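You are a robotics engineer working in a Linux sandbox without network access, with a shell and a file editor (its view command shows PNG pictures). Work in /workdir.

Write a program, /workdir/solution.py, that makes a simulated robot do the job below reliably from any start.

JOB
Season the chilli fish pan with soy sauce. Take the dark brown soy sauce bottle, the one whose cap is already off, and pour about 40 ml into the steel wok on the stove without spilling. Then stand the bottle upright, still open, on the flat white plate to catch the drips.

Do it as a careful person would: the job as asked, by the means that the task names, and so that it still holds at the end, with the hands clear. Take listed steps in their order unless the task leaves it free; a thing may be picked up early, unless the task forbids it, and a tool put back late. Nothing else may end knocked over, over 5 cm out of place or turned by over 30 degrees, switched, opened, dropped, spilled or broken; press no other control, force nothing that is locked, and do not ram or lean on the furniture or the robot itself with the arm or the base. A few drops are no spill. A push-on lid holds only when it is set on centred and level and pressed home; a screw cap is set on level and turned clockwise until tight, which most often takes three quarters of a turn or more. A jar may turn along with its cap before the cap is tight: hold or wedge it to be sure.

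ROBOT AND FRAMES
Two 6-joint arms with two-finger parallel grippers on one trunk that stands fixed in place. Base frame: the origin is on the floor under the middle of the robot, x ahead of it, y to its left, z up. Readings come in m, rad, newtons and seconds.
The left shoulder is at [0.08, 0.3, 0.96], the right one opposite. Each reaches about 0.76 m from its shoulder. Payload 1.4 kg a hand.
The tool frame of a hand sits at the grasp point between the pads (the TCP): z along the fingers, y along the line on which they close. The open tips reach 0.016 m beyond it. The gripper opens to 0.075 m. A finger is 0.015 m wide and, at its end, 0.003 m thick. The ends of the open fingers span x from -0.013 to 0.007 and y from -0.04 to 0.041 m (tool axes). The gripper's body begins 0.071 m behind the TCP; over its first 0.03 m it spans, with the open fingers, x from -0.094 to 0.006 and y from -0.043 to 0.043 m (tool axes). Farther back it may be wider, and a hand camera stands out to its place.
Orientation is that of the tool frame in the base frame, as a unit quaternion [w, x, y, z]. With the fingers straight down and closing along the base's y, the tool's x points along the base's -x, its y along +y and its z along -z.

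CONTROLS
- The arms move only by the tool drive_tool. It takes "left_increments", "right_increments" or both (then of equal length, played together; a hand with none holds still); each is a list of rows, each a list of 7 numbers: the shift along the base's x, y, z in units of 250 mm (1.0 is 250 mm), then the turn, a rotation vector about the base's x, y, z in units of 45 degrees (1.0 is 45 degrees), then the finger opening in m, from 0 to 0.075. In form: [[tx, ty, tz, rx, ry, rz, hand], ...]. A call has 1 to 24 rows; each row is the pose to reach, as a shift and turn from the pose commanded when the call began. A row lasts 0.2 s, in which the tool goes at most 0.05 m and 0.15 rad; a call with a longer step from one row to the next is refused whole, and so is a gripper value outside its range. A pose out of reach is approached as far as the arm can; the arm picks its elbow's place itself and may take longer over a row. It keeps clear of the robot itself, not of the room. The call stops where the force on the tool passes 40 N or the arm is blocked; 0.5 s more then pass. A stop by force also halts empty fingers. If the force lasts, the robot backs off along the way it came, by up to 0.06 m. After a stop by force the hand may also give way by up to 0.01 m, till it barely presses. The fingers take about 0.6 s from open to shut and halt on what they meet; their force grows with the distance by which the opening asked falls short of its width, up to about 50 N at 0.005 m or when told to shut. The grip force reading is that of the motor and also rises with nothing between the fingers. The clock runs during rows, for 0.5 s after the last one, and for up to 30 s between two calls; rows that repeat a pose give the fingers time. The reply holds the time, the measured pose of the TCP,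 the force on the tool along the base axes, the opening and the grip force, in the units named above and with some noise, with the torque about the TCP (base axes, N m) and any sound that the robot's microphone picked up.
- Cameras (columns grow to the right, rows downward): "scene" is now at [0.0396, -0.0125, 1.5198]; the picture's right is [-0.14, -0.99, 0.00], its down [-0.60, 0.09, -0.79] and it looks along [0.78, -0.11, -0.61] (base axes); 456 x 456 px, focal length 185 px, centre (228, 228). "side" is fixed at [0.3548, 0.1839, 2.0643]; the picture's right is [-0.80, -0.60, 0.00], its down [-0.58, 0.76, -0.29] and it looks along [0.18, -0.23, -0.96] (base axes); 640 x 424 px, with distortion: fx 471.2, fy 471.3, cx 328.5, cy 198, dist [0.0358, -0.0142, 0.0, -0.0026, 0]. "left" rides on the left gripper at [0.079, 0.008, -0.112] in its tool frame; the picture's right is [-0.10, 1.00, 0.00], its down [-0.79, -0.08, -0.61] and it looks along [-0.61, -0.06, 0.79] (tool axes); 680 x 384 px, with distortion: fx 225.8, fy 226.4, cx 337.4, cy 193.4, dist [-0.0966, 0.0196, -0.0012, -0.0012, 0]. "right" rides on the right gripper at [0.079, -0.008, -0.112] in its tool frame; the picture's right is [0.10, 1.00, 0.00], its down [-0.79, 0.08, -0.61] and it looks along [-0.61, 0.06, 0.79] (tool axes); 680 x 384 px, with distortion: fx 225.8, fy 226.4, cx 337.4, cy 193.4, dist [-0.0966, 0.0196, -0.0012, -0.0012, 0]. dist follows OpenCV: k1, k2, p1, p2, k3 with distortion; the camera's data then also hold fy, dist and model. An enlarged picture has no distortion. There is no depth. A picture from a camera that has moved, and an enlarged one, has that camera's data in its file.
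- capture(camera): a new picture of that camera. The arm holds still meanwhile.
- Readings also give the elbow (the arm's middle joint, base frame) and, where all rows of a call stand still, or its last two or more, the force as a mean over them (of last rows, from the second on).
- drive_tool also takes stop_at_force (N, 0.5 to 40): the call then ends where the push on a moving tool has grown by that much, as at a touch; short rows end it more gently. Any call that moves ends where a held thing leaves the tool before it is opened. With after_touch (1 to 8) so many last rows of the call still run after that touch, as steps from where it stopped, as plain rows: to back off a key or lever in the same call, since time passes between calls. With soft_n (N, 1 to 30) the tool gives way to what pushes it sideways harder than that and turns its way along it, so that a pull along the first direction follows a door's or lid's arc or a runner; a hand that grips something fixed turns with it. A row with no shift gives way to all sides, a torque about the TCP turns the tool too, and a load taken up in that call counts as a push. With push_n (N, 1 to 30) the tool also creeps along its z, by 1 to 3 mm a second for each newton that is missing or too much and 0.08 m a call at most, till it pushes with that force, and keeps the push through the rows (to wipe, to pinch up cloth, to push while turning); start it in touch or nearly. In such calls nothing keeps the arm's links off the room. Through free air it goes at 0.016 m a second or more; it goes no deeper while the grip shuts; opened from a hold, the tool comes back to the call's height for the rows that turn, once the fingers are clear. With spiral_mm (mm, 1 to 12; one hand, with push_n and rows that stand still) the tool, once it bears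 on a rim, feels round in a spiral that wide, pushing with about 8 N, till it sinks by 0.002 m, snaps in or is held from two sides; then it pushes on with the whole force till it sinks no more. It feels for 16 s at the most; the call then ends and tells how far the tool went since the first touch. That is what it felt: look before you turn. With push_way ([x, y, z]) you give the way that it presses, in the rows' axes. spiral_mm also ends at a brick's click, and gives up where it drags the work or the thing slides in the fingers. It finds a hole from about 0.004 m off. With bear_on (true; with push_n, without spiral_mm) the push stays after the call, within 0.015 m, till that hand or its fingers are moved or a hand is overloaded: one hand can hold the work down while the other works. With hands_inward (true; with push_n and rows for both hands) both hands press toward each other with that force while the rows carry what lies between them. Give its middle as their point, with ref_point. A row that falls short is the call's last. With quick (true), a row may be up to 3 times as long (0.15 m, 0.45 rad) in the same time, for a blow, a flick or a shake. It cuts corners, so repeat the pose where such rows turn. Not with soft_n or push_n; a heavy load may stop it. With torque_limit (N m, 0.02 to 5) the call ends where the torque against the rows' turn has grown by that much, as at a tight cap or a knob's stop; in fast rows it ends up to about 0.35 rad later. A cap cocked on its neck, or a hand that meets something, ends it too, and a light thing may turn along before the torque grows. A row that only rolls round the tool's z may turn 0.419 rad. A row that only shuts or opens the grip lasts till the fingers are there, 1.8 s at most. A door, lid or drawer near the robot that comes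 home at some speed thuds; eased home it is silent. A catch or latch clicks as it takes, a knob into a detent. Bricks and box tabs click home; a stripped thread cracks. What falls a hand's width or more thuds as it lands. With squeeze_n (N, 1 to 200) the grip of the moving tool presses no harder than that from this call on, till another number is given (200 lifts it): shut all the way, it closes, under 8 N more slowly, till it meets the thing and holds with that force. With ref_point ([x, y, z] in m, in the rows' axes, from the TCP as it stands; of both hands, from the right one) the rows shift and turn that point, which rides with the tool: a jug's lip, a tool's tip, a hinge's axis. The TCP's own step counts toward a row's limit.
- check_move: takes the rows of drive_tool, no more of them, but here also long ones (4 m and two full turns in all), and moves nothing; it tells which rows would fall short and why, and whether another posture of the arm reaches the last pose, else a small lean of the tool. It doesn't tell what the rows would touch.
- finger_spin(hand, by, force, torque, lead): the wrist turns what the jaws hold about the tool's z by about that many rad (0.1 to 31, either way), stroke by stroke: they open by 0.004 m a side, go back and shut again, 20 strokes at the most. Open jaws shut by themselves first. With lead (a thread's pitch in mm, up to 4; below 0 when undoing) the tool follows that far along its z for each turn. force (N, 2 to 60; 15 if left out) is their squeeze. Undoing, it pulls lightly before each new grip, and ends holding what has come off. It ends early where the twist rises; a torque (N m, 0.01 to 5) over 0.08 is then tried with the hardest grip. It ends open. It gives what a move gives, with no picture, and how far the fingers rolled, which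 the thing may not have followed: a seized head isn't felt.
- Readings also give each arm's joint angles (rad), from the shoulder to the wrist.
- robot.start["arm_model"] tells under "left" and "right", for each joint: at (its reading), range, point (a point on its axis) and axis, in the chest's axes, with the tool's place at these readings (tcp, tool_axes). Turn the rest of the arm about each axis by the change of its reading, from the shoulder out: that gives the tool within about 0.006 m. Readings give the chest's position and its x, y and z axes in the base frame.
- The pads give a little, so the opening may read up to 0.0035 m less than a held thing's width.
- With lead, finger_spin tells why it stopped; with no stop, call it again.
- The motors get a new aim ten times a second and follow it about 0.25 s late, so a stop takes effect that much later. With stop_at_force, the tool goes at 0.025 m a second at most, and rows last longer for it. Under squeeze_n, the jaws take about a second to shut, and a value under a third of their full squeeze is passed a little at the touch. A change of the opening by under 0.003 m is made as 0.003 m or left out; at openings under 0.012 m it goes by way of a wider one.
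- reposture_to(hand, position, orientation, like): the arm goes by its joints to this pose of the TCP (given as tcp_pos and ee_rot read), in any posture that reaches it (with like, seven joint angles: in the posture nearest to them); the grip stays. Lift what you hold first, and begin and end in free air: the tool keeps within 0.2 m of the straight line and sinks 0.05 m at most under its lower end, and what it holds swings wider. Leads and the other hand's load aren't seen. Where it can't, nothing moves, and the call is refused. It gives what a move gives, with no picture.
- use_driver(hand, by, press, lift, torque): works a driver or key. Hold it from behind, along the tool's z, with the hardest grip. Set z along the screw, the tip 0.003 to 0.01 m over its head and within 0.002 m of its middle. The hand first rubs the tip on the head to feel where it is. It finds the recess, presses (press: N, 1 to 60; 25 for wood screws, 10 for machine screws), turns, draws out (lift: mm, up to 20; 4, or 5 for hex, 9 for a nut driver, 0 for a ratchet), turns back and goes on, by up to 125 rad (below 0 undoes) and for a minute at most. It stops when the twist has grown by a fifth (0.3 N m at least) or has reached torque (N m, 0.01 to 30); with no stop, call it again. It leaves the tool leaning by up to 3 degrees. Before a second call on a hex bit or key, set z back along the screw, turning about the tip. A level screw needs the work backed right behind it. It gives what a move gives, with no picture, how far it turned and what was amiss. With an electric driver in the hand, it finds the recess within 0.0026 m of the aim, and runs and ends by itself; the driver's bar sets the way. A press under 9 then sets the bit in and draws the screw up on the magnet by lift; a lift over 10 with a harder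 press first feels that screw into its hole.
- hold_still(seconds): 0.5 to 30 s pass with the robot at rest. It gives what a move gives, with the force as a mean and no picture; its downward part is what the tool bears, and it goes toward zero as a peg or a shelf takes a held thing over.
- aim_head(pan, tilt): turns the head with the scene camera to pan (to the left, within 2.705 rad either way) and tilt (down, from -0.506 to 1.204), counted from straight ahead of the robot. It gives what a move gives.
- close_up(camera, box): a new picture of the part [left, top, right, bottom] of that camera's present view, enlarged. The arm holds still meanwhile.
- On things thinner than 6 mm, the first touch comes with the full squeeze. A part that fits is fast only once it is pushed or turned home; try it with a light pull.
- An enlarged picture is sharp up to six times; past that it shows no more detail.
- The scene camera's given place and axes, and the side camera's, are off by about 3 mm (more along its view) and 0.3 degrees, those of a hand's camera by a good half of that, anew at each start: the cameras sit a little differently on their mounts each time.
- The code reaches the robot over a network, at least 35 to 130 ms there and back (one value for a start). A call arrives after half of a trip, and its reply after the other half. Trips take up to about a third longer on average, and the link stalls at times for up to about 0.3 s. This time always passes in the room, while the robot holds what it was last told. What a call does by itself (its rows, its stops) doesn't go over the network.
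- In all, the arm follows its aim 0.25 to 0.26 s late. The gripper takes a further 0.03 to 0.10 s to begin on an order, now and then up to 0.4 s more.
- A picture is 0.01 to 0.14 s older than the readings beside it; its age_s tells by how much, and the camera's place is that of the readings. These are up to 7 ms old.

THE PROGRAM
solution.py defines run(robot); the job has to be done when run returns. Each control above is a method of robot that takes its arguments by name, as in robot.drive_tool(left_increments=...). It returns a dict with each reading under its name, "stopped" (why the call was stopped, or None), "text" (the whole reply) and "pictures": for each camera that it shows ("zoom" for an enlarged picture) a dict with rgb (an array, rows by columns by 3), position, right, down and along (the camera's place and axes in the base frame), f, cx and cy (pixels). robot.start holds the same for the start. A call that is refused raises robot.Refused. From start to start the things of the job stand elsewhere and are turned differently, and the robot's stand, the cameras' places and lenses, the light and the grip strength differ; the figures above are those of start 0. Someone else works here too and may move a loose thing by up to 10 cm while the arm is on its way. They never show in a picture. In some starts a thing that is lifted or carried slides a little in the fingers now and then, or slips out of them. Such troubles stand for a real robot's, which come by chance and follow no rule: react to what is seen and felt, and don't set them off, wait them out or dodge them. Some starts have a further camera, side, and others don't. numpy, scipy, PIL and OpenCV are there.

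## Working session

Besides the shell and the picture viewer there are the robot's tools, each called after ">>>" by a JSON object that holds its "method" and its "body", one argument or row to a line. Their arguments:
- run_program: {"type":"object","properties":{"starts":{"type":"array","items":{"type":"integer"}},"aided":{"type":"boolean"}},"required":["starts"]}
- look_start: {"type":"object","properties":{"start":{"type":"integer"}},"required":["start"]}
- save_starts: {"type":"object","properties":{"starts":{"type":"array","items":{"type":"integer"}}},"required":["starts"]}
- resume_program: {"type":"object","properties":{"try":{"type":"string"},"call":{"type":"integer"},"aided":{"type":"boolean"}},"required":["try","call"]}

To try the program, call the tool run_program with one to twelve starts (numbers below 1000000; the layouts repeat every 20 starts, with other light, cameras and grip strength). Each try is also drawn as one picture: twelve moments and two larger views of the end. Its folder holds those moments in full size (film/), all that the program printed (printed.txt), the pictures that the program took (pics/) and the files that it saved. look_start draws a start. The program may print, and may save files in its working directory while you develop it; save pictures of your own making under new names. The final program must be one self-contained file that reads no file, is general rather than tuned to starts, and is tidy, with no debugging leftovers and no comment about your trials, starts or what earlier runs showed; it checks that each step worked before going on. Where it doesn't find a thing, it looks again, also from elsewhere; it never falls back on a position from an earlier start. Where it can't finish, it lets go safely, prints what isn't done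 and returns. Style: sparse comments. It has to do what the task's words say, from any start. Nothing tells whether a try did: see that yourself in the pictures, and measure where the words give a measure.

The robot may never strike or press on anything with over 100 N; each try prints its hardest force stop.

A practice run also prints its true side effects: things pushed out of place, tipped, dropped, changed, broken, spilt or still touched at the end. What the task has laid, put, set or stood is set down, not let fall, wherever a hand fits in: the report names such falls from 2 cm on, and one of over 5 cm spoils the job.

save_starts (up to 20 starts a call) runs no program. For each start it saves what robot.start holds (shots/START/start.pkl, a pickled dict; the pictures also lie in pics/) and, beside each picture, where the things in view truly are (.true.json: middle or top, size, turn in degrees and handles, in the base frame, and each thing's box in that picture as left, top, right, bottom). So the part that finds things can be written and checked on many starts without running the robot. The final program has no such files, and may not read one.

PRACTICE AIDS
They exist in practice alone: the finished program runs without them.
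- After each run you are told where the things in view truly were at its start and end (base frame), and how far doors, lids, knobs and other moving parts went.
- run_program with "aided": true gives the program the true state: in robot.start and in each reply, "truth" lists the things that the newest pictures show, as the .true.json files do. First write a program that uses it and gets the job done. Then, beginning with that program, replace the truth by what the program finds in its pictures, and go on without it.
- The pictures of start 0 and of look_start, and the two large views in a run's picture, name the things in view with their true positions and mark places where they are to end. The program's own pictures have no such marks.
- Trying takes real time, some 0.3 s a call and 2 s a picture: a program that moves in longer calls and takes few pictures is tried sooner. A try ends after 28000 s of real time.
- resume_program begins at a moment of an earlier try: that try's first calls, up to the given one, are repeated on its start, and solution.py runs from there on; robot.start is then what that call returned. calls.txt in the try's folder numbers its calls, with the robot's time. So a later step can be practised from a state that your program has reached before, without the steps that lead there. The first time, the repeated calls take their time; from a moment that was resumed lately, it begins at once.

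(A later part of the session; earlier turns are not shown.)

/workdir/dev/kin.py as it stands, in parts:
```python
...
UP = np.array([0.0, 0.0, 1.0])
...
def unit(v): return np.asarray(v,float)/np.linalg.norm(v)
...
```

View /workdir/dev/s.png

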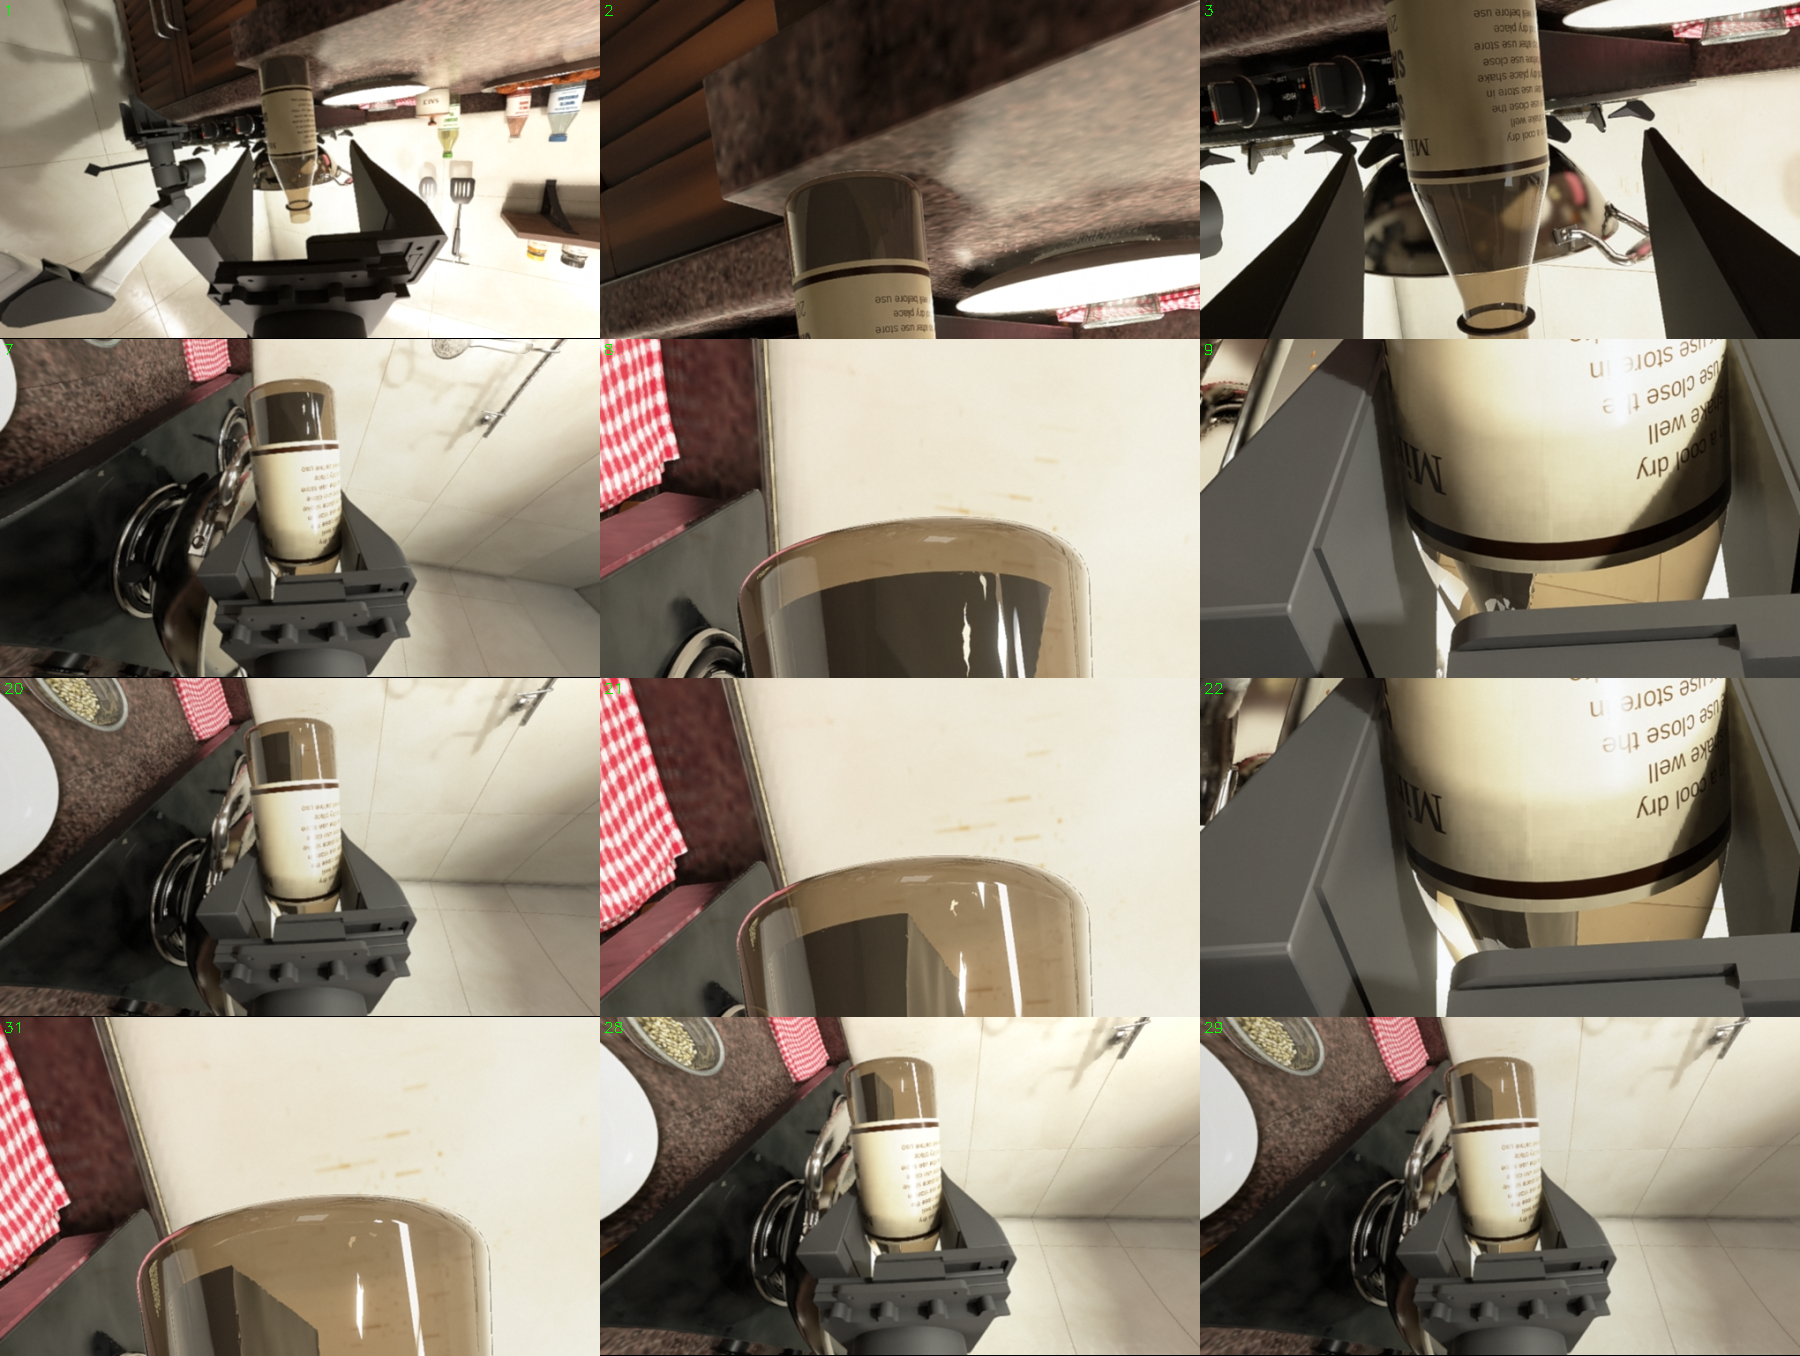

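```bash
cd /workdir; cat > dev/cam.py <<'E'
import cv2
class View:
    def __init__(s,pic):
        s.rgb=np.asarray(pic['rgb']); s.h,s.w=s.rgb.shape[:2]
        s.pos=np.array(pic['position'],float)
        s.axes=Rot.from_matrix(np.column_stack([pic['right'],pic['down'],pic['along']])).as_matrix()
        s.f=np.array([pic['f'],pic.get('fy',pic['f'])]); s.c=np.array([pic['cx'],pic['cy']])-0.5
        s.dist=pic.get('dist')
        s.img=s.rgb.astype(np.float32)
    def project(s,P):
        d=(np.asarray(P)-s.pos)@s.axes
        n=d[...,:2]/np.maximum(d[...,2:],1e-3)
        if s.dist is not None:
            k1,k2,p1,p2,k3=s.dist
            x,y=n[...,0],n[...,1]; r2=np.minimum(x*x+y*y,4.0); k=1+r2*(k1+r2*(k2+r2*k3))
            n=np.stack([x*k+2*p1*x*y+p2*(r2+2*x*x),y*k+p1*(r2+2*y*y)+2*p2*x*y],-1)
        return n*s.f+s.c
    def rays(s,uv):
        uv=np.asarray(uv,float); n=(uv-s.c)/s.f
        if s.dist is not None:
            n=cv2.undistortPoints(n.reshape(-1,1,2),np.eye(3),np.asarray(s.dist,float)).reshape(n.shape)
        d=np.concatenate([n,np.ones_like(n[...,:1])],-1)@s.axes.T
        return d/np.linalg.norm(d,axis=-1,keepdims=True)
    def inside(s,uv,m=1):
        return (uv[...,0]>m)&(uv[...,0]<s.w-1-m)&(uv[...,1]>m)&(uv[...,1]<s.h-1-m)
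def sample(img,uv):
    flat=np.asarray(uv,np.float32).reshape(-1,2); n=len(flat)
    grid=np.zeros((-(-n//1000)*1000,2),np.float32); grid[:n]=flat
    out=cv2.remap(img,grid.reshape(-1,1000,2),None,cv2.INTER_LINEAR,borderMode=cv2.BORDER_REPLICATE)
    return out.reshape((-1,)+img.shape[2:])[:n].reshape(uv.shape[:-1]+img.shape[2:])
E
cat > dev/g1.py <<'E'
exec(open('dev/kin.py').read()); exec(open('dev/cam.py').read())
import pickle,json
from PIL import Image
def load(f):
    d=json.load(open(f+'.json')); d['rgb']=np.array(Image.open(f+'.png').convert('RGB')); return View(d)
L=pickle.load(open('runs/004_start0/log.pkl','rb'))
def lv(L,i): return View(list(L[i][1]['pictures'].values())[0])
a,b=lv(L,2),lv(L,3)
print(a.f,a.c,b.f,b.c,lv(L,1).c)
W=np.vstack([cv2.resize(v.rgb,None,fx=2,fy=2,interpolation=cv2.INTER_CUBIC)[:,360:960] for v in (a,b)])
W=(255*(W/255.)**0.6).astype(np.uint8)
c=cv2.resize(load('runs/002_start1/pics/002_zoom').rgb,None,fx=3,fy=3,interpolation=cv2.INTER_CUBIC)[:,300:1100]
c=(255*(c/255.)**0.7).astype(np.uint8)
S=np.zeros((1536,1400,3),np.uint8);S[:,:600]=W;S[:1368,600:]=c
cv2.imwrite('dev/s.png',S[:,:,::-1])
E
python3 dev/g1.py
```

```text
[594.8 594.8] [330.5 552.1] [650.2 650.2] [330.7 246.9] [336.9 192.9]Traceback (most recent call last):
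  File "/workdir/dev/g1.py", line 14, in <module>
    S=np.zeros((1536,1400,3),np.uint8);S[:,:600]=W;S[:1368,600:]=c
                                       ~^^^^^^^^
ValueError: could not broadcast input array from shape (1540,600,3) into shape (1536,600,3)
```

View /workdir/dev/s.png

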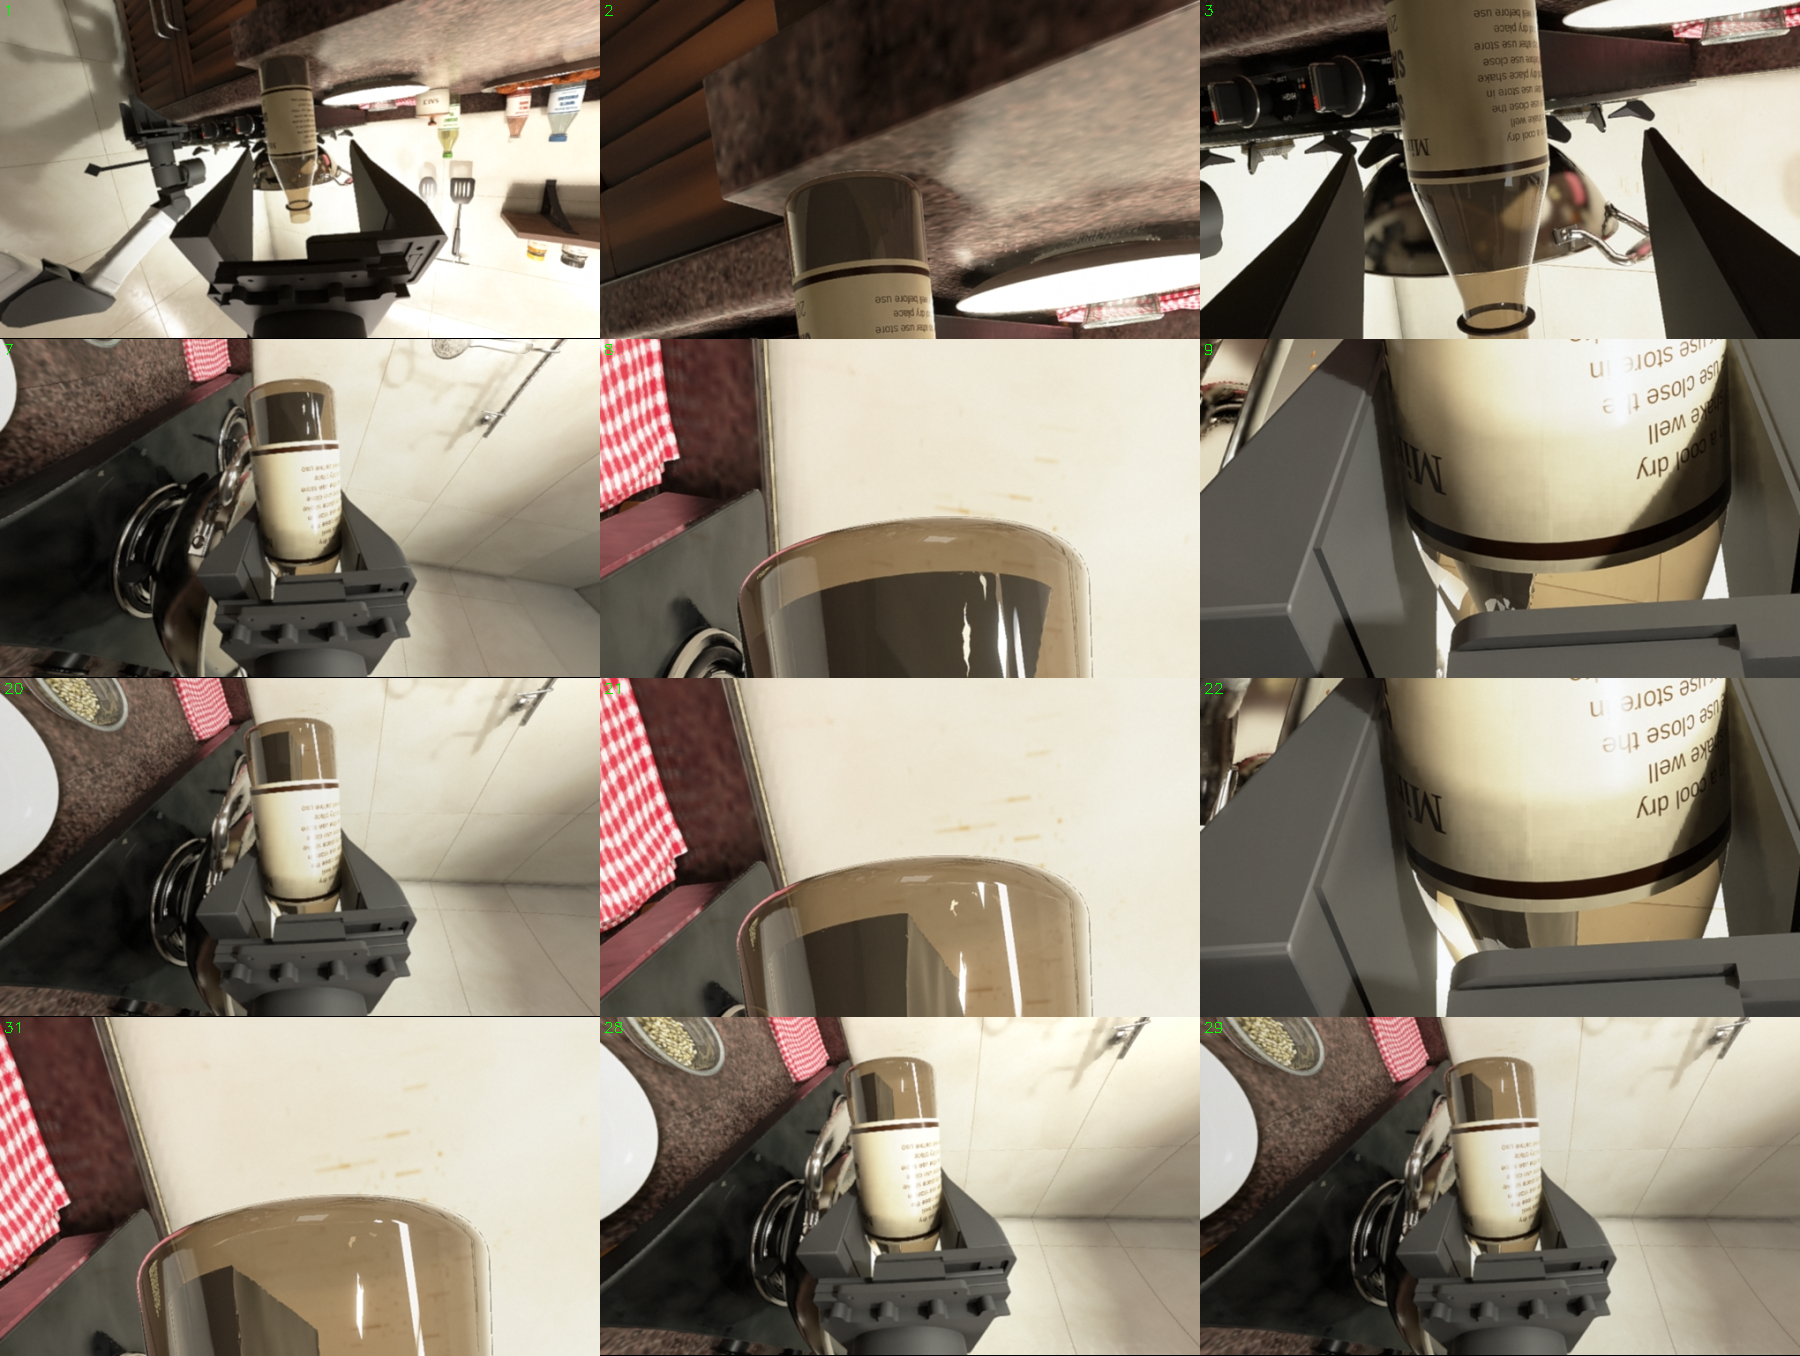

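```bash
cd /workdir; cat > dev/common.py <<'E'
exec(open('dev/kin.py').read()); exec(open('dev/cam.py').read())
import pickle,json,glob,sys,time
from PIL import Image
np.set_printoptions(precision=4,suppress=True,linewidth=170)
def load(f):
    d=json.load(open(f+'.json')); d['rgb']=np.array(Image.open(f+'.png').convert('RGB')); return View(d)
def lv(L,i): return View(list(L[i][1]['pictures'].values())[0])
def save(ims,cols,name='dev/s.png'):
    H=max(i.shape[0] for i in ims);w=max(i.shape[1] for i in ims)
    S=np.zeros((H*((len(ims)+cols-1)//cols),w*cols,3),np.uint8)
    for k,i in enumerate(ims): S[(k//cols)*H:(k//cols)*H+i.shape[0],(k%cols)*w:(k%cols)*w+i.shape[1]]=i
    cv2.imwrite(name,S[:,:,::-1])
E
cat > dev/g1.py <<'E'
exec(open('dev/common.py').read())
L=pickle.load(open('runs/004_start0/log.pkl','rb'))
a,b=lv(L,2),lv(L,3)
W=np.vstack([cv2.resize(v.rgb,None,fx=1.5,fy=1.5,interpolation=cv2.INTER_CUBIC)[:,270:720] for v in (a,b)])
W=(255*(W/255.)**0.6).astype(np.uint8)
c=cv2.resize(load('runs/002_start1/pics/002_zoom').rgb,None,fx=2.5,fy=2.5,interpolation=cv2.INTER_CUBIC)[:,300:900]
c=(255*(c/255.)**0.7).astype(np.uint8)
save([W,c],2)
E
python3 dev/g1.py
```

```text
(no output)
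```

View /workdir/dev/s.png

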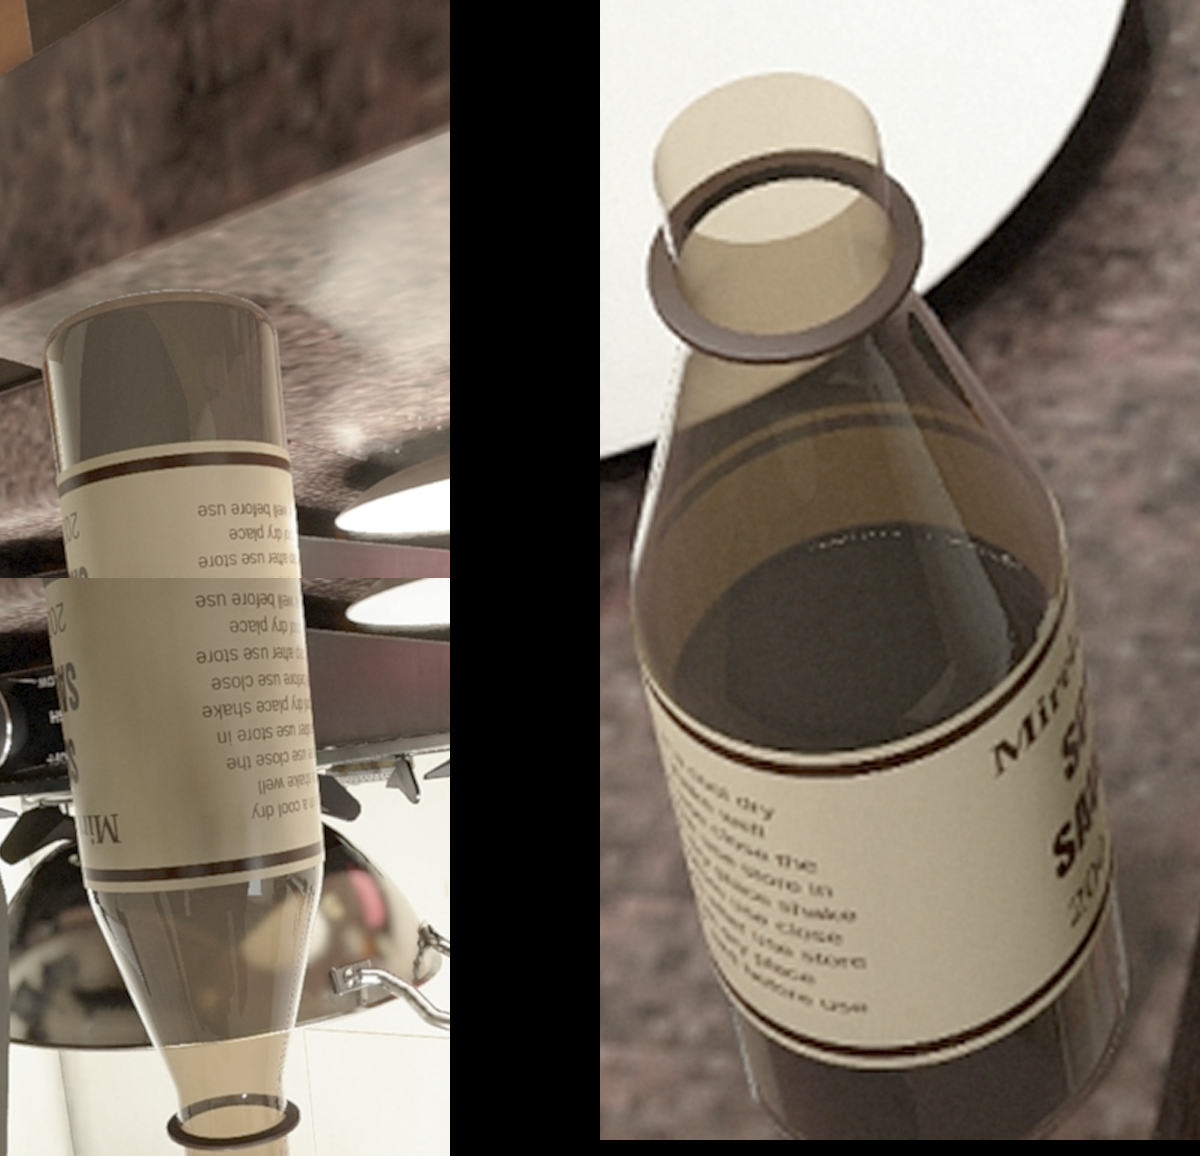

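```bash
cd /workdir; cat > dev/g2.py <<'E'
exec(open('dev/common.py').read())
from scipy.optimize import least_squares
L=pickle.load(open('runs/004_start0/log.pkl','rb'))
a,b=lv(L,2),lv(L,3); c=load('runs/002_start1/pics/002_zoom')
def C(p): return c,c.rays((np.array(p)+[-300+.5,.5])/2.5-.5)
def H(p):
    return a,np.array([(a.rays((np.array(x)+[270.5,.5])/1.5-.5) if x[1]<578 else b.rays((np.array(x)+[270.5,.5-578])/1.5-.5)) for x in p])
def local(v,d,foot,ax):
    e1=unit(np.cross(ax,[1,0,0]));B=np.array([e1,np.cross(ax,e1),ax]);return B@(v.pos-foot),d@B.T
def circ(vd,pose,s,r):
    o,d=local(*vd,*pose); th=np.linspace(0,2*np.pi,3000)
    P=np.c_[r*np.cos(th),r*np.sin(th),np.full(3000,s)]-o
    return np.array([np.linalg.norm(np.cross(P,x),axis=1).min() for x in d])
def sil(vd,pose):
    o,d=local(*vd,*pose); t=-(d[:,:2]@o[:2])/(d[:,:2]**2).sum(1); P=o+t[:,None]*d
    return np.c_[P[:,2],np.linalg.norm(P[:,:2],axis=1)]
def hit(vd,pose,r,far=False):
    o,d=local(*vd,*pose);A=(d[:,:2]**2).sum(1);B=d[:,:2]@o[:2];D=np.sqrt(np.maximum(B*B-A*(o[:2]@o[:2]-r*r),0))
    return o[2]+d[:,2]*(-B+(D if far else -D))/A
R=0.0255
def poses(x): return (x[0:3],UP),(x[3:6],unit([x[6],x[7],1]))
def f(x):
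    pc,ph=poses(x); s0,s1,rn,sr,rr=x[8:]
    return 1000*np.r_[circ(C([(655,165),(700,97),(790,73),(850,90),(880,140),(760,243),(700,233),(830,220)]),pc,0.168,rn),
     circ(C([(647,265),(770,360),(924,238),(820,151)]),pc,sr,rr),circ(H([(168,1132),(300,1110),(235,1096),(235,1149)]),ph,sr,rr),
     hit(C([(700,730),(800,752),(900,742),(1000,690)]),pc,R)-s1,hit(C([(800,412),(900,403)]),pc,R,True)-s1,
     hit(C([(800,1060),(870,1070),(1000,1040)]),pc,R)-s0,
     hit(H([(120,449),(180,441),(240,441)]),ph,R)-s0,hit(H([(140,889),(200,885),(260,878)]),ph,R)-s1,
     hit(H([(100,303),(180,290),(250,298)]),ph,0.0235),
     sil(H([(62,520),(75,750),(86,870),(289,450),(308,700),(323,850)]),ph)[:,1]-R,
     sil(C([(645,690),(730,990),(1068,620),(1112,880)]),pc)[:,1]-R, 0.2*(x[:3]-[0.424,0.162,0.91])]
r=least_squares(f,[0.424,0.162,0.91,0.402,0.114,0.92,0,0,0.03,0.1,0.012,0.155,0.016],x_scale=0.01,diff_step=1e-4)
print(r.x,r.fun.round(1)); pc,ph=poses(r.x)
print('stripes',hit(H([(180,450),(180,464),(200,866),(200,877)]),ph,R),hit(C([(800,760),(800,776),(870,1044),(870,1059)]),pc,R))
print(sil(H([(47,360),(279,340),(91,900),(100,930),(130,990),(160,1050),(178,1095),(322,900),(311,970),(297,1040),(286,1090)]),ph))
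print('level',hit(C([(760,570),(900,520),(1000,540)]),pc,0.024,True))
E
python3 dev/g2.py
```

```text
[ 0.418   0.1634  0.9113  0.403   0.1019  0.9409 -0.0694  0.0575  0.0281  0.0934  0.0124  0.1518  0.0155] [ 0.5  0.1  0.   0.2  0.3  0.1  0.2  0.2  0.3  0.1  0.2  0.1  0.1  0.   0.2  0.4 -1.1  0.6 -0.1 -1.1  1.2  1.  -0.9  0.5  0.4 -0.2 -0.1  0.3 -0.3 -0.2  0.   0.3  0.3
 -0.2  0.9 -0.8  0.3  0.3 -0.1  0.2  0.3 -1.1 -0.7 -0.3 -1.2  0.3  0.3]
stripes [0.0297 0.0322 0.0896 0.0917] [0.0924 0.0893 0.0343 0.031 ]
[[0.0039 0.0249]
 [0.005  0.0257]
 [0.0968 0.0256]
 [0.1036 0.0246]
 [0.1179 0.0198]
 [0.1326 0.0149]
 [0.1438 0.0122]
 [0.1025 0.0245]
 [0.118  0.0207]
 [0.1339 0.0161]
 [0.1456 0.0125]]
level [0.0715 0.0732 0.0748]
```

```bash
cd /workdir; cat > dev/see.py <<'E'
from scipy.optimize import least_squares
from scipy.ndimage import gaussian_filter1d, maximum_filter
COUNTER=0.91
PLATE_R,PLATE_TOP,PLATE_FLOOR=0.099,0.93,0.916
WOK_R,WOK_TOP,WOK_HANDLES=0.149,1.131,0.195
BOTTLE_R,BOTTLE_H=0.0255,0.168
LABEL=(0.028,0.0934); STRIPES=np.array([0.0313,0.0903])
def log_gray(view,blur=0.0):
    g=view.img.mean(2)
    return np.log((cv2.GaussianBlur(g,(0,0),blur) if blur else g)+8)
def ring(n):
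    a=np.arange(n)*2*np.pi/n
    return np.c_[np.cos(a),np.sin(a),np.zeros(n)]
def floor_grid(z,step,lo=(0.15,-0.85),hi=(0.9,0.85)):
    x,y=np.meshgrid(np.arange(lo[0],hi[0],step),np.arange(lo[1],hi[1],step),indexing='ij')
    return np.stack([x,y,np.full_like(x,z)],-1)
def peaks(grid,score,size,count):
    i=np.flatnonzero(score==maximum_filter(score,size))
    i=i[np.argsort(-score.ravel()[i])[:count]]
    return list(zip(grid.reshape(-1,3)[i],score.ravel()[i]))
def disc_guesses(view,radius,z):
    g=log_gray(view,0.7); grid=floor_grid(z,0.008)
    at=lambda r: sample(g,view.project(grid[:,:,None]+r*ring(32)))
    inner=at(radius-0.008)
    score=np.clip(inner-at(radius+0.012),-0.3,0.7).mean(-1)+0.3*(at(0.5*radius).mean(-1)-np.percentile(g,90))
    return peaks(grid,np.where(view.inside(view.project(grid),5),score,-9),9,4)
def fit_disc(view,centre,radius):
    g=log_gray(view,0.8); c=np.array(centre,float); z=c[2]; U=ring(120)
    for reach in (18,8,4):
        uv=view.project(c+radius*U)
        t=np.roll(uv,-1,0)-np.roll(uv,1,0); n=np.c_[t[:,1],-t[:,0]]/np.linalg.norm(t,axis=1)[:,None]
        n*=np.sign(((uv-uv.mean(0))*n).sum(1))[:,None]
        d=np.arange(-reach,reach+0.1,0.25)
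        P=uv[:,None]+d[None,:,None]*n[:,None]
        drop=sample(g,P-1.5*n[:,None])-sample(g,P+1.5*n[:,None])
        ok=(drop.max(1)>0.25)&view.inside(uv,3)
        edge=uv+d[drop.argmax(1),None]*n
        miss=lambda c: ((view.project(c+radius*U)-edge)*n).sum(1)
        c=least_squares(lambda c: np.r_[miss(c)[ok],(c[2]-z)/0.005],c,loss='cauchy',f_scale=reach/6,x_scale=0.01).x
    return c,np.mean(ok&(np.abs(miss(c))<1.5))
def around(view,feet,axis):
    o=view.pos-feet; o=o-(o@axis)[...,None]*axis
    d=np.linalg.norm(o,axis=-1,keepdims=True)
    return o/d,np.cross(axis,o/d),d
def on_label(view,feet,axis,angles,heights,radius=BOTTLE_R):
    e1,e2,_=around(view,feet,axis)
    a=np.radians(angles)[:,None]
    P=feet[...,None,:]+radius*(np.cos(a)*e1[...,None,:]+np.sin(a)*e2[...,None,:])
    return view.project(P[...,None,:,:]+np.asarray(heights)[:,None,None]*axis)
def bottle_guesses(view):
    L=np.log(cv2.GaussianBlur(view.img,(0,0),0.6)+8)
    F=np.dstack([L.mean(2),L[...,1]-L[...,2]-0.5*(L[...,0]-L[...,1])])
    grid=floor_grid(COUNTER,0.005)
    at=lambda *a: sample(F,on_label(view,grid,UP,*a))
    label=at([-45,-15,15,45],[0.042,0.06,0.08]).mean((2,3))
    rest=np.stack([at([-25,25],[0.012]).mean((2,3)),at([-25,25],[0.108]).mean((2,3)),
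        at([-90],[0.045,0.075],0.04).mean((2,3)),at([90],[0.045,0.075],0.04).mean((2,3))],2)
    d=label[:,:,None]-rest
    score=np.clip(d[...,0],-0.2,0.6).mean(2)+2*np.clip(d[...,1],-0.1,0.15).mean(2)
    return peaks(grid,np.where(view.inside(view.project(grid+0.06*UP),5),score,-9),11,5)
E
cat > dev/p1.py <<'E'
exec(open('dev/common.py').read()); exec(open('dev/see.py').read())
for s in range(20):
    d=pickle.load(open(f'shots/{s}/start.pkl','rb')); v=View(d['pictures']['scene'])
    T={t['name']:np.array(t['centre']) for t in json.load(open(f'shots/{s}/pics/000_side.true.json'))['things']}
    out=[];t=time.time()
    for n,G in (('soy sauce bottle',bottle_guesses(v)),('serving plate',disc_guesses(v,PLATE_R,PLATE_TOP)),('steel kadai',disc_guesses(v,WOK_R,WOK_TOP))):
        out.append(' '.join('%3d:%.2f'%(1000*np.linalg.norm((p-T[n])[:2]),sc) for p,sc in G[:3]))
    print(s,' | '.join(out),'%.1f'%(time.time()-t))
E
python3 dev/p1.py
```

```text
0   3:0.73 723:0.57 447:0.51 |   8:0.73 633:0.51 609:0.41 |  23:0.35 505:0.17 494:0.17 0.4
1   5:0.72 699:0.71 733:0.60 |   2:0.72 542:0.42 794:0.32 |  26:0.37 478:0.17 512:0.16 0.3
2   6:0.76 800:0.62 819:0.58 |   3:0.70 574:0.40 674:0.39 |  29:0.34 546:0.16 485:0.15 0.4
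3   1:0.69 766:0.61 681:0.52 |   6:0.72 608:0.43 724:0.42 |  26:0.35 550:0.19 504:0.16 0.4
4   4:0.73 712:0.69 745:0.63 |   6:0.72 547:0.39 778:0.38 |  18:0.32 514:0.17 478:0.16 0.4
5   4:0.71 709:0.67 521:0.64 |   8:0.72 587:0.41 738:0.37 |  26:0.29 512:0.16 532:0.15 0.4
6   4:0.65 252:0.52 314:0.50 |   9:0.64 520:0.27 428:0.27 |  83:0.37  22:0.30 344:0.14 0.4
7   8:0.60 871:0.57 878:0.57 |  14:0.71 505:0.30 598:0.28 | 296:0.20  17:0.18 349:0.15 0.4
8   0:0.77 825:0.66 700:0.61 |   0:0.71 717:0.40 576:0.38 |  18:0.38 548:0.18 504:0.17 0.4
9   5:0.70 706:0.68 695:0.56 |   6:0.68 582:0.46 807:0.31 |  25:0.34 530:0.17 523:0.16 0.3
10   6:0.68 709:0.56 461:0.51 |  10:0.71 783:0.49 550:0.42 |  27:0.32 529:0.17 510:0.16 0.4
11   7:0.72 807:0.62 657:0.55 |   5:0.71 796:0.42 526:0.39 |  18:0.31 553:0.22 518:0.16 0.4
12   2:0.61 423:0.54 860:0.54 |   7:0.72 498:0.32 599:0.31 | 296:0.25 324:0.15 246:0.14 0.4
13   7:0.73 649:0.61 743:0.60 |   9:0.68 695:0.47 594:0.42 |  18:0.40 512:0.17 511:0.16 0.4
14   2:0.76 808:0.60 356:0.55 |   8:0.69 511:0.42 814:0.38 |  18:0.37 542:0.16 514:0.15 0.4
15   4:0.63 719:0.58 756:0.56 |   6:0.71 748:0.44 598:0.40 |  18:0.35 532:0.18 521:0.16 0.3
16   2:0.63 767:0.58 426:0.58 |  15:0.66 609:0.29 606:0.27 |  21:0.20 321:0.18 324:0.15 0.3
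17 781:0.64 189:0.63 483:0.59 |  12:0.65 221:0.43 550:0.21 |  15:0.38 329:0.15 299:0.12 0.4
18  11:0.66 749:0.59 761:0.52 |  16:0.70 789:0.44 553:0.40 |  10:0.37 547:0.19 516:0.15 0.4
19   3:0.69 771:0.64 681:0.58 |   9:0.73 742:0.44 541:0.39 |  18:0.37 503:0.17 503:0.16 0.4
```

```bash
cd /workdir; cat >> dev/see.py <<'E'
def stripe_score(view,g,feet,axis):
    s=np.r_[STRIPES[0]+np.array([-0.0022,0,0.0032]),STRIPES[1]+np.array([-0.0032,0,0.0022])]
    uv=on_label(view,feet,axis,[-52,-27,0,27,52],s); v=sample(g,uv)
    low=np.clip(np.minimum(v[...,0,:]+0.15,v[...,2,:])-v[...,1,:],-0.2,0.5).mean(-1)
    high=np.clip(np.minimum(v[...,5,:]+0.15,v[...,3,:])-v[...,4,:],-0.2,0.5).mean(-1)
    return (low+high+np.minimum(low,high))*view.inside(uv[...,1,2,:])*view.inside(uv[...,4,2,:])/1.5
def across(axis):
    e=unit(np.cross(axis,[0.6,0.8,0.0] if abs(axis[2])>0.6 else UP))
    return np.array([e,np.cross(axis,e)])
def cylinder_hits(view,rays,foot,axis,radius):
    o=view.pos-foot; so,sd=o@axis,rays@axis
    o,d=o-so*axis,rays-sd[:,None]*axis
    t=-(d@o)/(d*d).sum(1); miss=np.linalg.norm(o+t[:,None]*d,axis=1)
    return so+sd*(t-np.sqrt(np.maximum(radius**2-miss**2,1e-7)/(d*d).sum(1))),miss
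def fit_bottle(view,foot,axis,lean=0.1,sides=(0.008,0.09)):
    E=across(axis); x=np.zeros(5); soft=cv2.GaussianBlur(np.sqrt(view.img),(0,0),0.6); g=log_gray(view)
    pose=lambda x:(foot+x[:3]-0.06*x[3:]@E,unit(axis+x[3:]@E))
    A=np.linspace(-64,64,21); H=np.linspace(*sides,24)
    for reach in (0.005,0.0025,0.0012):
        f,a=pose(x); d=np.arange(-min(reach,0.003),min(reach,0.003),0.0001)
        arcs=[]
        for s in STRIPES:
            at=lambda k: sample(g,on_label(view,f,a,A,s+d+k))
            dip=np.minimum(at(-0.002),at(0.002))-(at(-0.0008)+at(0)+at(0.0008))/3
            uv=on_label(view,f,a,A,s+d)[gaussian_filter1d(dip,3,axis=0).argmax(0),np.arange(len(A))]
            arcs+=[(*p,s) for p in uv[(dip.max(0)>0.15)&view.inside(uv)]]
        arcs=np.array(arcs).reshape(-1,3)
        if len(arcs)<10: return foot,axis,0.0
        e1,e2,dist=around(view,f,a); c=BOTTLE_R/dist[0]; d=np.arange(-reach,reach,0.0001); edges=[]
        for sign in (-1,1):
            n=c*e1+sign*np.sqrt(1-c*c)*e2
            P=f+H[:,None,None]*a+(BOTTLE_R+d)[:,None]*n
            step=np.linalg.norm(sample(soft,view.project(P+0.0005*n))-sample(soft,view.project(P-0.0005*n)),axis=-1)
            step=gaussian_filter1d(step,0.8,axis=0)*np.exp(-0.3*(d/reach)**2)
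            uv=view.project(P[np.arange(len(H)),step.argmax(1)])
            edges+=list(uv[(step.max(1)>0.6)&view.inside(uv)])
        rays=view.rays(np.vstack([arcs[:,:2]]+edges)); k=len(arcs)
        def miss(x):
            s,r=cylinder_hits(view,rays,*pose(x),BOTTLE_R)
            return 1000*np.r_[s[:k]-arcs[:,2],r[k:]-BOTTLE_R]
        x=least_squares(lambda x: np.r_[miss(x),x[:3]/0.1,0.2*x[3:]/lean],x,loss='cauchy',f_scale=reach*200,x_scale=[0.01]*3+[0.1]*2).x
    good=np.abs(miss(x))<0.5
    return *pose(x),min(good[:k].sum()/(2*len(A)),1.5*good[k:].sum()/(2*len(H)))
def search_bottle(view,foot,axis,spans,steps,leans=(0.0,)):
    g=log_gray(view); e1,e2,_=around(view,foot,axis)
    box=np.stack(np.meshgrid(*[np.arange(-a,a+1e-6,b) for a,b in zip(spans,steps)],indexing='ij'),-1)
    grid=foot+box@np.array([e1,e2,axis]); found=[]
    for lean in leans:
        a=unit(axis+lean*e2); feet=grid-0.06*lean*e2
        found+=[(sc,p,a) for p,sc in peaks(feet,np.array([stripe_score(view,g,f,a) for f in feet]),5,2)]
    return sorted(found,key=lambda f:-f[0])[:4]
E
cat >> dev/common.py <<'E'
def draw_bottle(v,f,a,k=1):
    im=cv2.resize((255*(v.rgb/255.)**0.7).astype(np.uint8),None,fx=k,fy=k,interpolation=cv2.INTER_CUBIC)
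    P=list(on_label(v,f,a,np.linspace(-75,75,16),[0.0,*STRIPES]).reshape(-1,2))+list(on_label(v,f,a,np.linspace(0,360,20),[0.168],0.0124).reshape(-1,2))
    an=np.degrees(np.arccos(BOTTLE_R/around(v,f,a)[2][0]))
    P+=list(on_label(v,f,a,[-an,an],np.linspace(0.005,0.095,15)).reshape(-1,2))
    for p in P: cv2.circle(im,tuple(int(x) for x in ((p+.5)*k-.5)*16),16,(0,255,0),-1,cv2.LINE_AA,4)
    return im
E
cat > dev/p2.py <<'E'
exec(open('dev/common.py').read()); exec(open('dev/see.py').read())
ims=[]
for run,b in (('004_start0',[0.402,0.114,0.91]),('004_start6',[0.502,-0.093,0.91])):
    L=pickle.load(open(f'runs/{run}/log.pkl','rb'))
    for i in (0,1,4,5,7,20):
        v=lv(L,i); t=time.time(); _,r,p,R,q=L[i]
        f,a=np.array(b),UP
        if i>=5: a=R@L[4][3].T@UP; f=p-0.083*a
        if i==0: C=search_bottle(v,f,a,(0.02,0.02,0),(0.0007,0.001,1))
        else: C=search_bottle(v,f,a,(0.03,0.035,0.045),(0.005,0.0035,0.0013),(-0.1,-0.033,0.033,0.1))
        t1=time.time()
        F=[fit_bottle(v,c[1],c[2],0.005 if i==0 else 0.1) for c in C]
        f2,a2,qual=max(F,key=lambda x:x[2])
        print(run,i,['%.2f'%c[0] for c in C],['%.2f'%x[2] for x in F],f2-f,a2-a,'tool',R.T@(f2+0.083*a2-p),R.T@a2,'%.1f %.1f'%(t1-t,time.time()-t1))
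        im=draw_bottle(v,f2,a2,1 if i==0 else 1.5); ims.append(im[:450,80:380] if i==0 else im[:450,350:650])
save(ims,6)
E
python3 dev/p2.py
```

```text
004_start0 0 ['0.95', '0.39'] ['1.00', '0.00'] [-0.0005  0.0027  0.0097] [-0.0192 -0.0069 -0.0002] tool [-0.0939 -0.1816 -0.1133] [-0.0009 -0.015  -0.9999] 0.0 0.0
004_start0 1 ['0.91', '0.80', '0.63', '0.56'] ['0.36', '0.94', '0.33', '0.88'] [ 0.0013 -0.0124  0.0312] [-0.0729  0.0681 -0.005 ] tool [-0.0275 -0.0081  0.0708] [-0.8937  0.0284 -0.4477] 0.2 0.1
004_start0 4 ['0.71', '0.54', '0.54', '0.53'] ['0.88', '0.33', '0.50', '0.91'] [-0.002  -0.0098  0.024 ] [-0.0728  0.0438 -0.0036] tool [-0.0191 -0.0092 -0.0129] [-0.9006  0.0069 -0.4346] 0.2 0.1
004_start0 5 ['0.67', '0.66', '0.50', '0.50'] ['0.88', '0.88', '0.50', '0.88'] [0.001  0.0011 0.0214] [-0.0812  0.0488 -0.0052] tool [-0.017   0.0017 -0.0144] [-0.8963  0.0069 -0.4435] 0.1 0.1
004_start0 7 ['0.93', '0.77', '0.54', '0.50'] ['1.00', '0.94', '0.64', '0.38'] [-0.0161 -0.012   0.0052] [-0.0463  0.0264 -0.0028] tool [-0.0131  0.0005 -0.0186] [-0.9139  0.0032 -0.4059] 0.1 0.1
004_start0 20 ['0.93', '0.81', '0.50', '0.49'] ['0.78', '0.75', '0.36', '0.72'] [-0.017  -0.0118  0.0026] [-0.0391  0.0233  0.003 ] tool [-0.0129  0.0008 -0.0188] [-0.917   0.0037 -0.3989] 0.1 0.1
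004_start6 0 ['0.89', '0.37'] ['0.98', '0.12'] [-0.0038 -0.0022  0.0132] [-0.0288  0.0045 -0.0004] tool [-0.0734  0.2016  0.0745] [-0.4572  0.0062 -0.8893] 0.0 0.0
004_start6 1 ['1.00', '0.70', '0.68', '0.56'] ['1.00', '0.97', '1.00', '1.00'] [0.0018 0.0089 0.0105] [-0.0142 -0.0404 -0.0009] tool [-0.0107  0.0031  0.0835] [-0.9224 -0.0285 -0.3851] 0.2 0.1
004_start6 4 ['0.87', '0.78', '0.63', '0.55'] ['1.00', '1.00', '1.00', '0.29'] [0.0007 0.0082 0.0089] [-0.0222 -0.046  -0.0013] tool [-0.0065  0.0044 -0.0034] [-0.9202 -0.0357 -0.3897] 0.2 0.1
004_start6 5 ['0.92', '0.87', '0.63', '0.56'] ['0.93', '0.93', '0.93', '0.40'] [-0.0011  0.0042  0.0062] [-0.0164 -0.036  -0.0011] tool [-0.0052  0.0022 -0.0038] [-0.9241 -0.0291 -0.3811] 0.2 0.1
004_start6 7 ['0.81', '0.81', '0.54', '0.52'] ['0.98', '0.98', '0.45', '0.31'] [ 0.0066  0.0057 -0.002 ] [-0.0404  0.0245  0.0242] tool [-0.0062  0.0022 -0.0052] [-0.9177 -0.0292 -0.3961] 0.2 0.1
004_start6 20 ['0.71', '0.63', '0.59', '0.58'] ['1.00', '1.00', '0.36', '0.31'] [ 0.0056  0.0056 -0.0033] [-0.0353  0.0257  0.0299] tool [-0.006   0.0015 -0.0054] [-0.9181 -0.0306 -0.3952] 0.2 0.1
```

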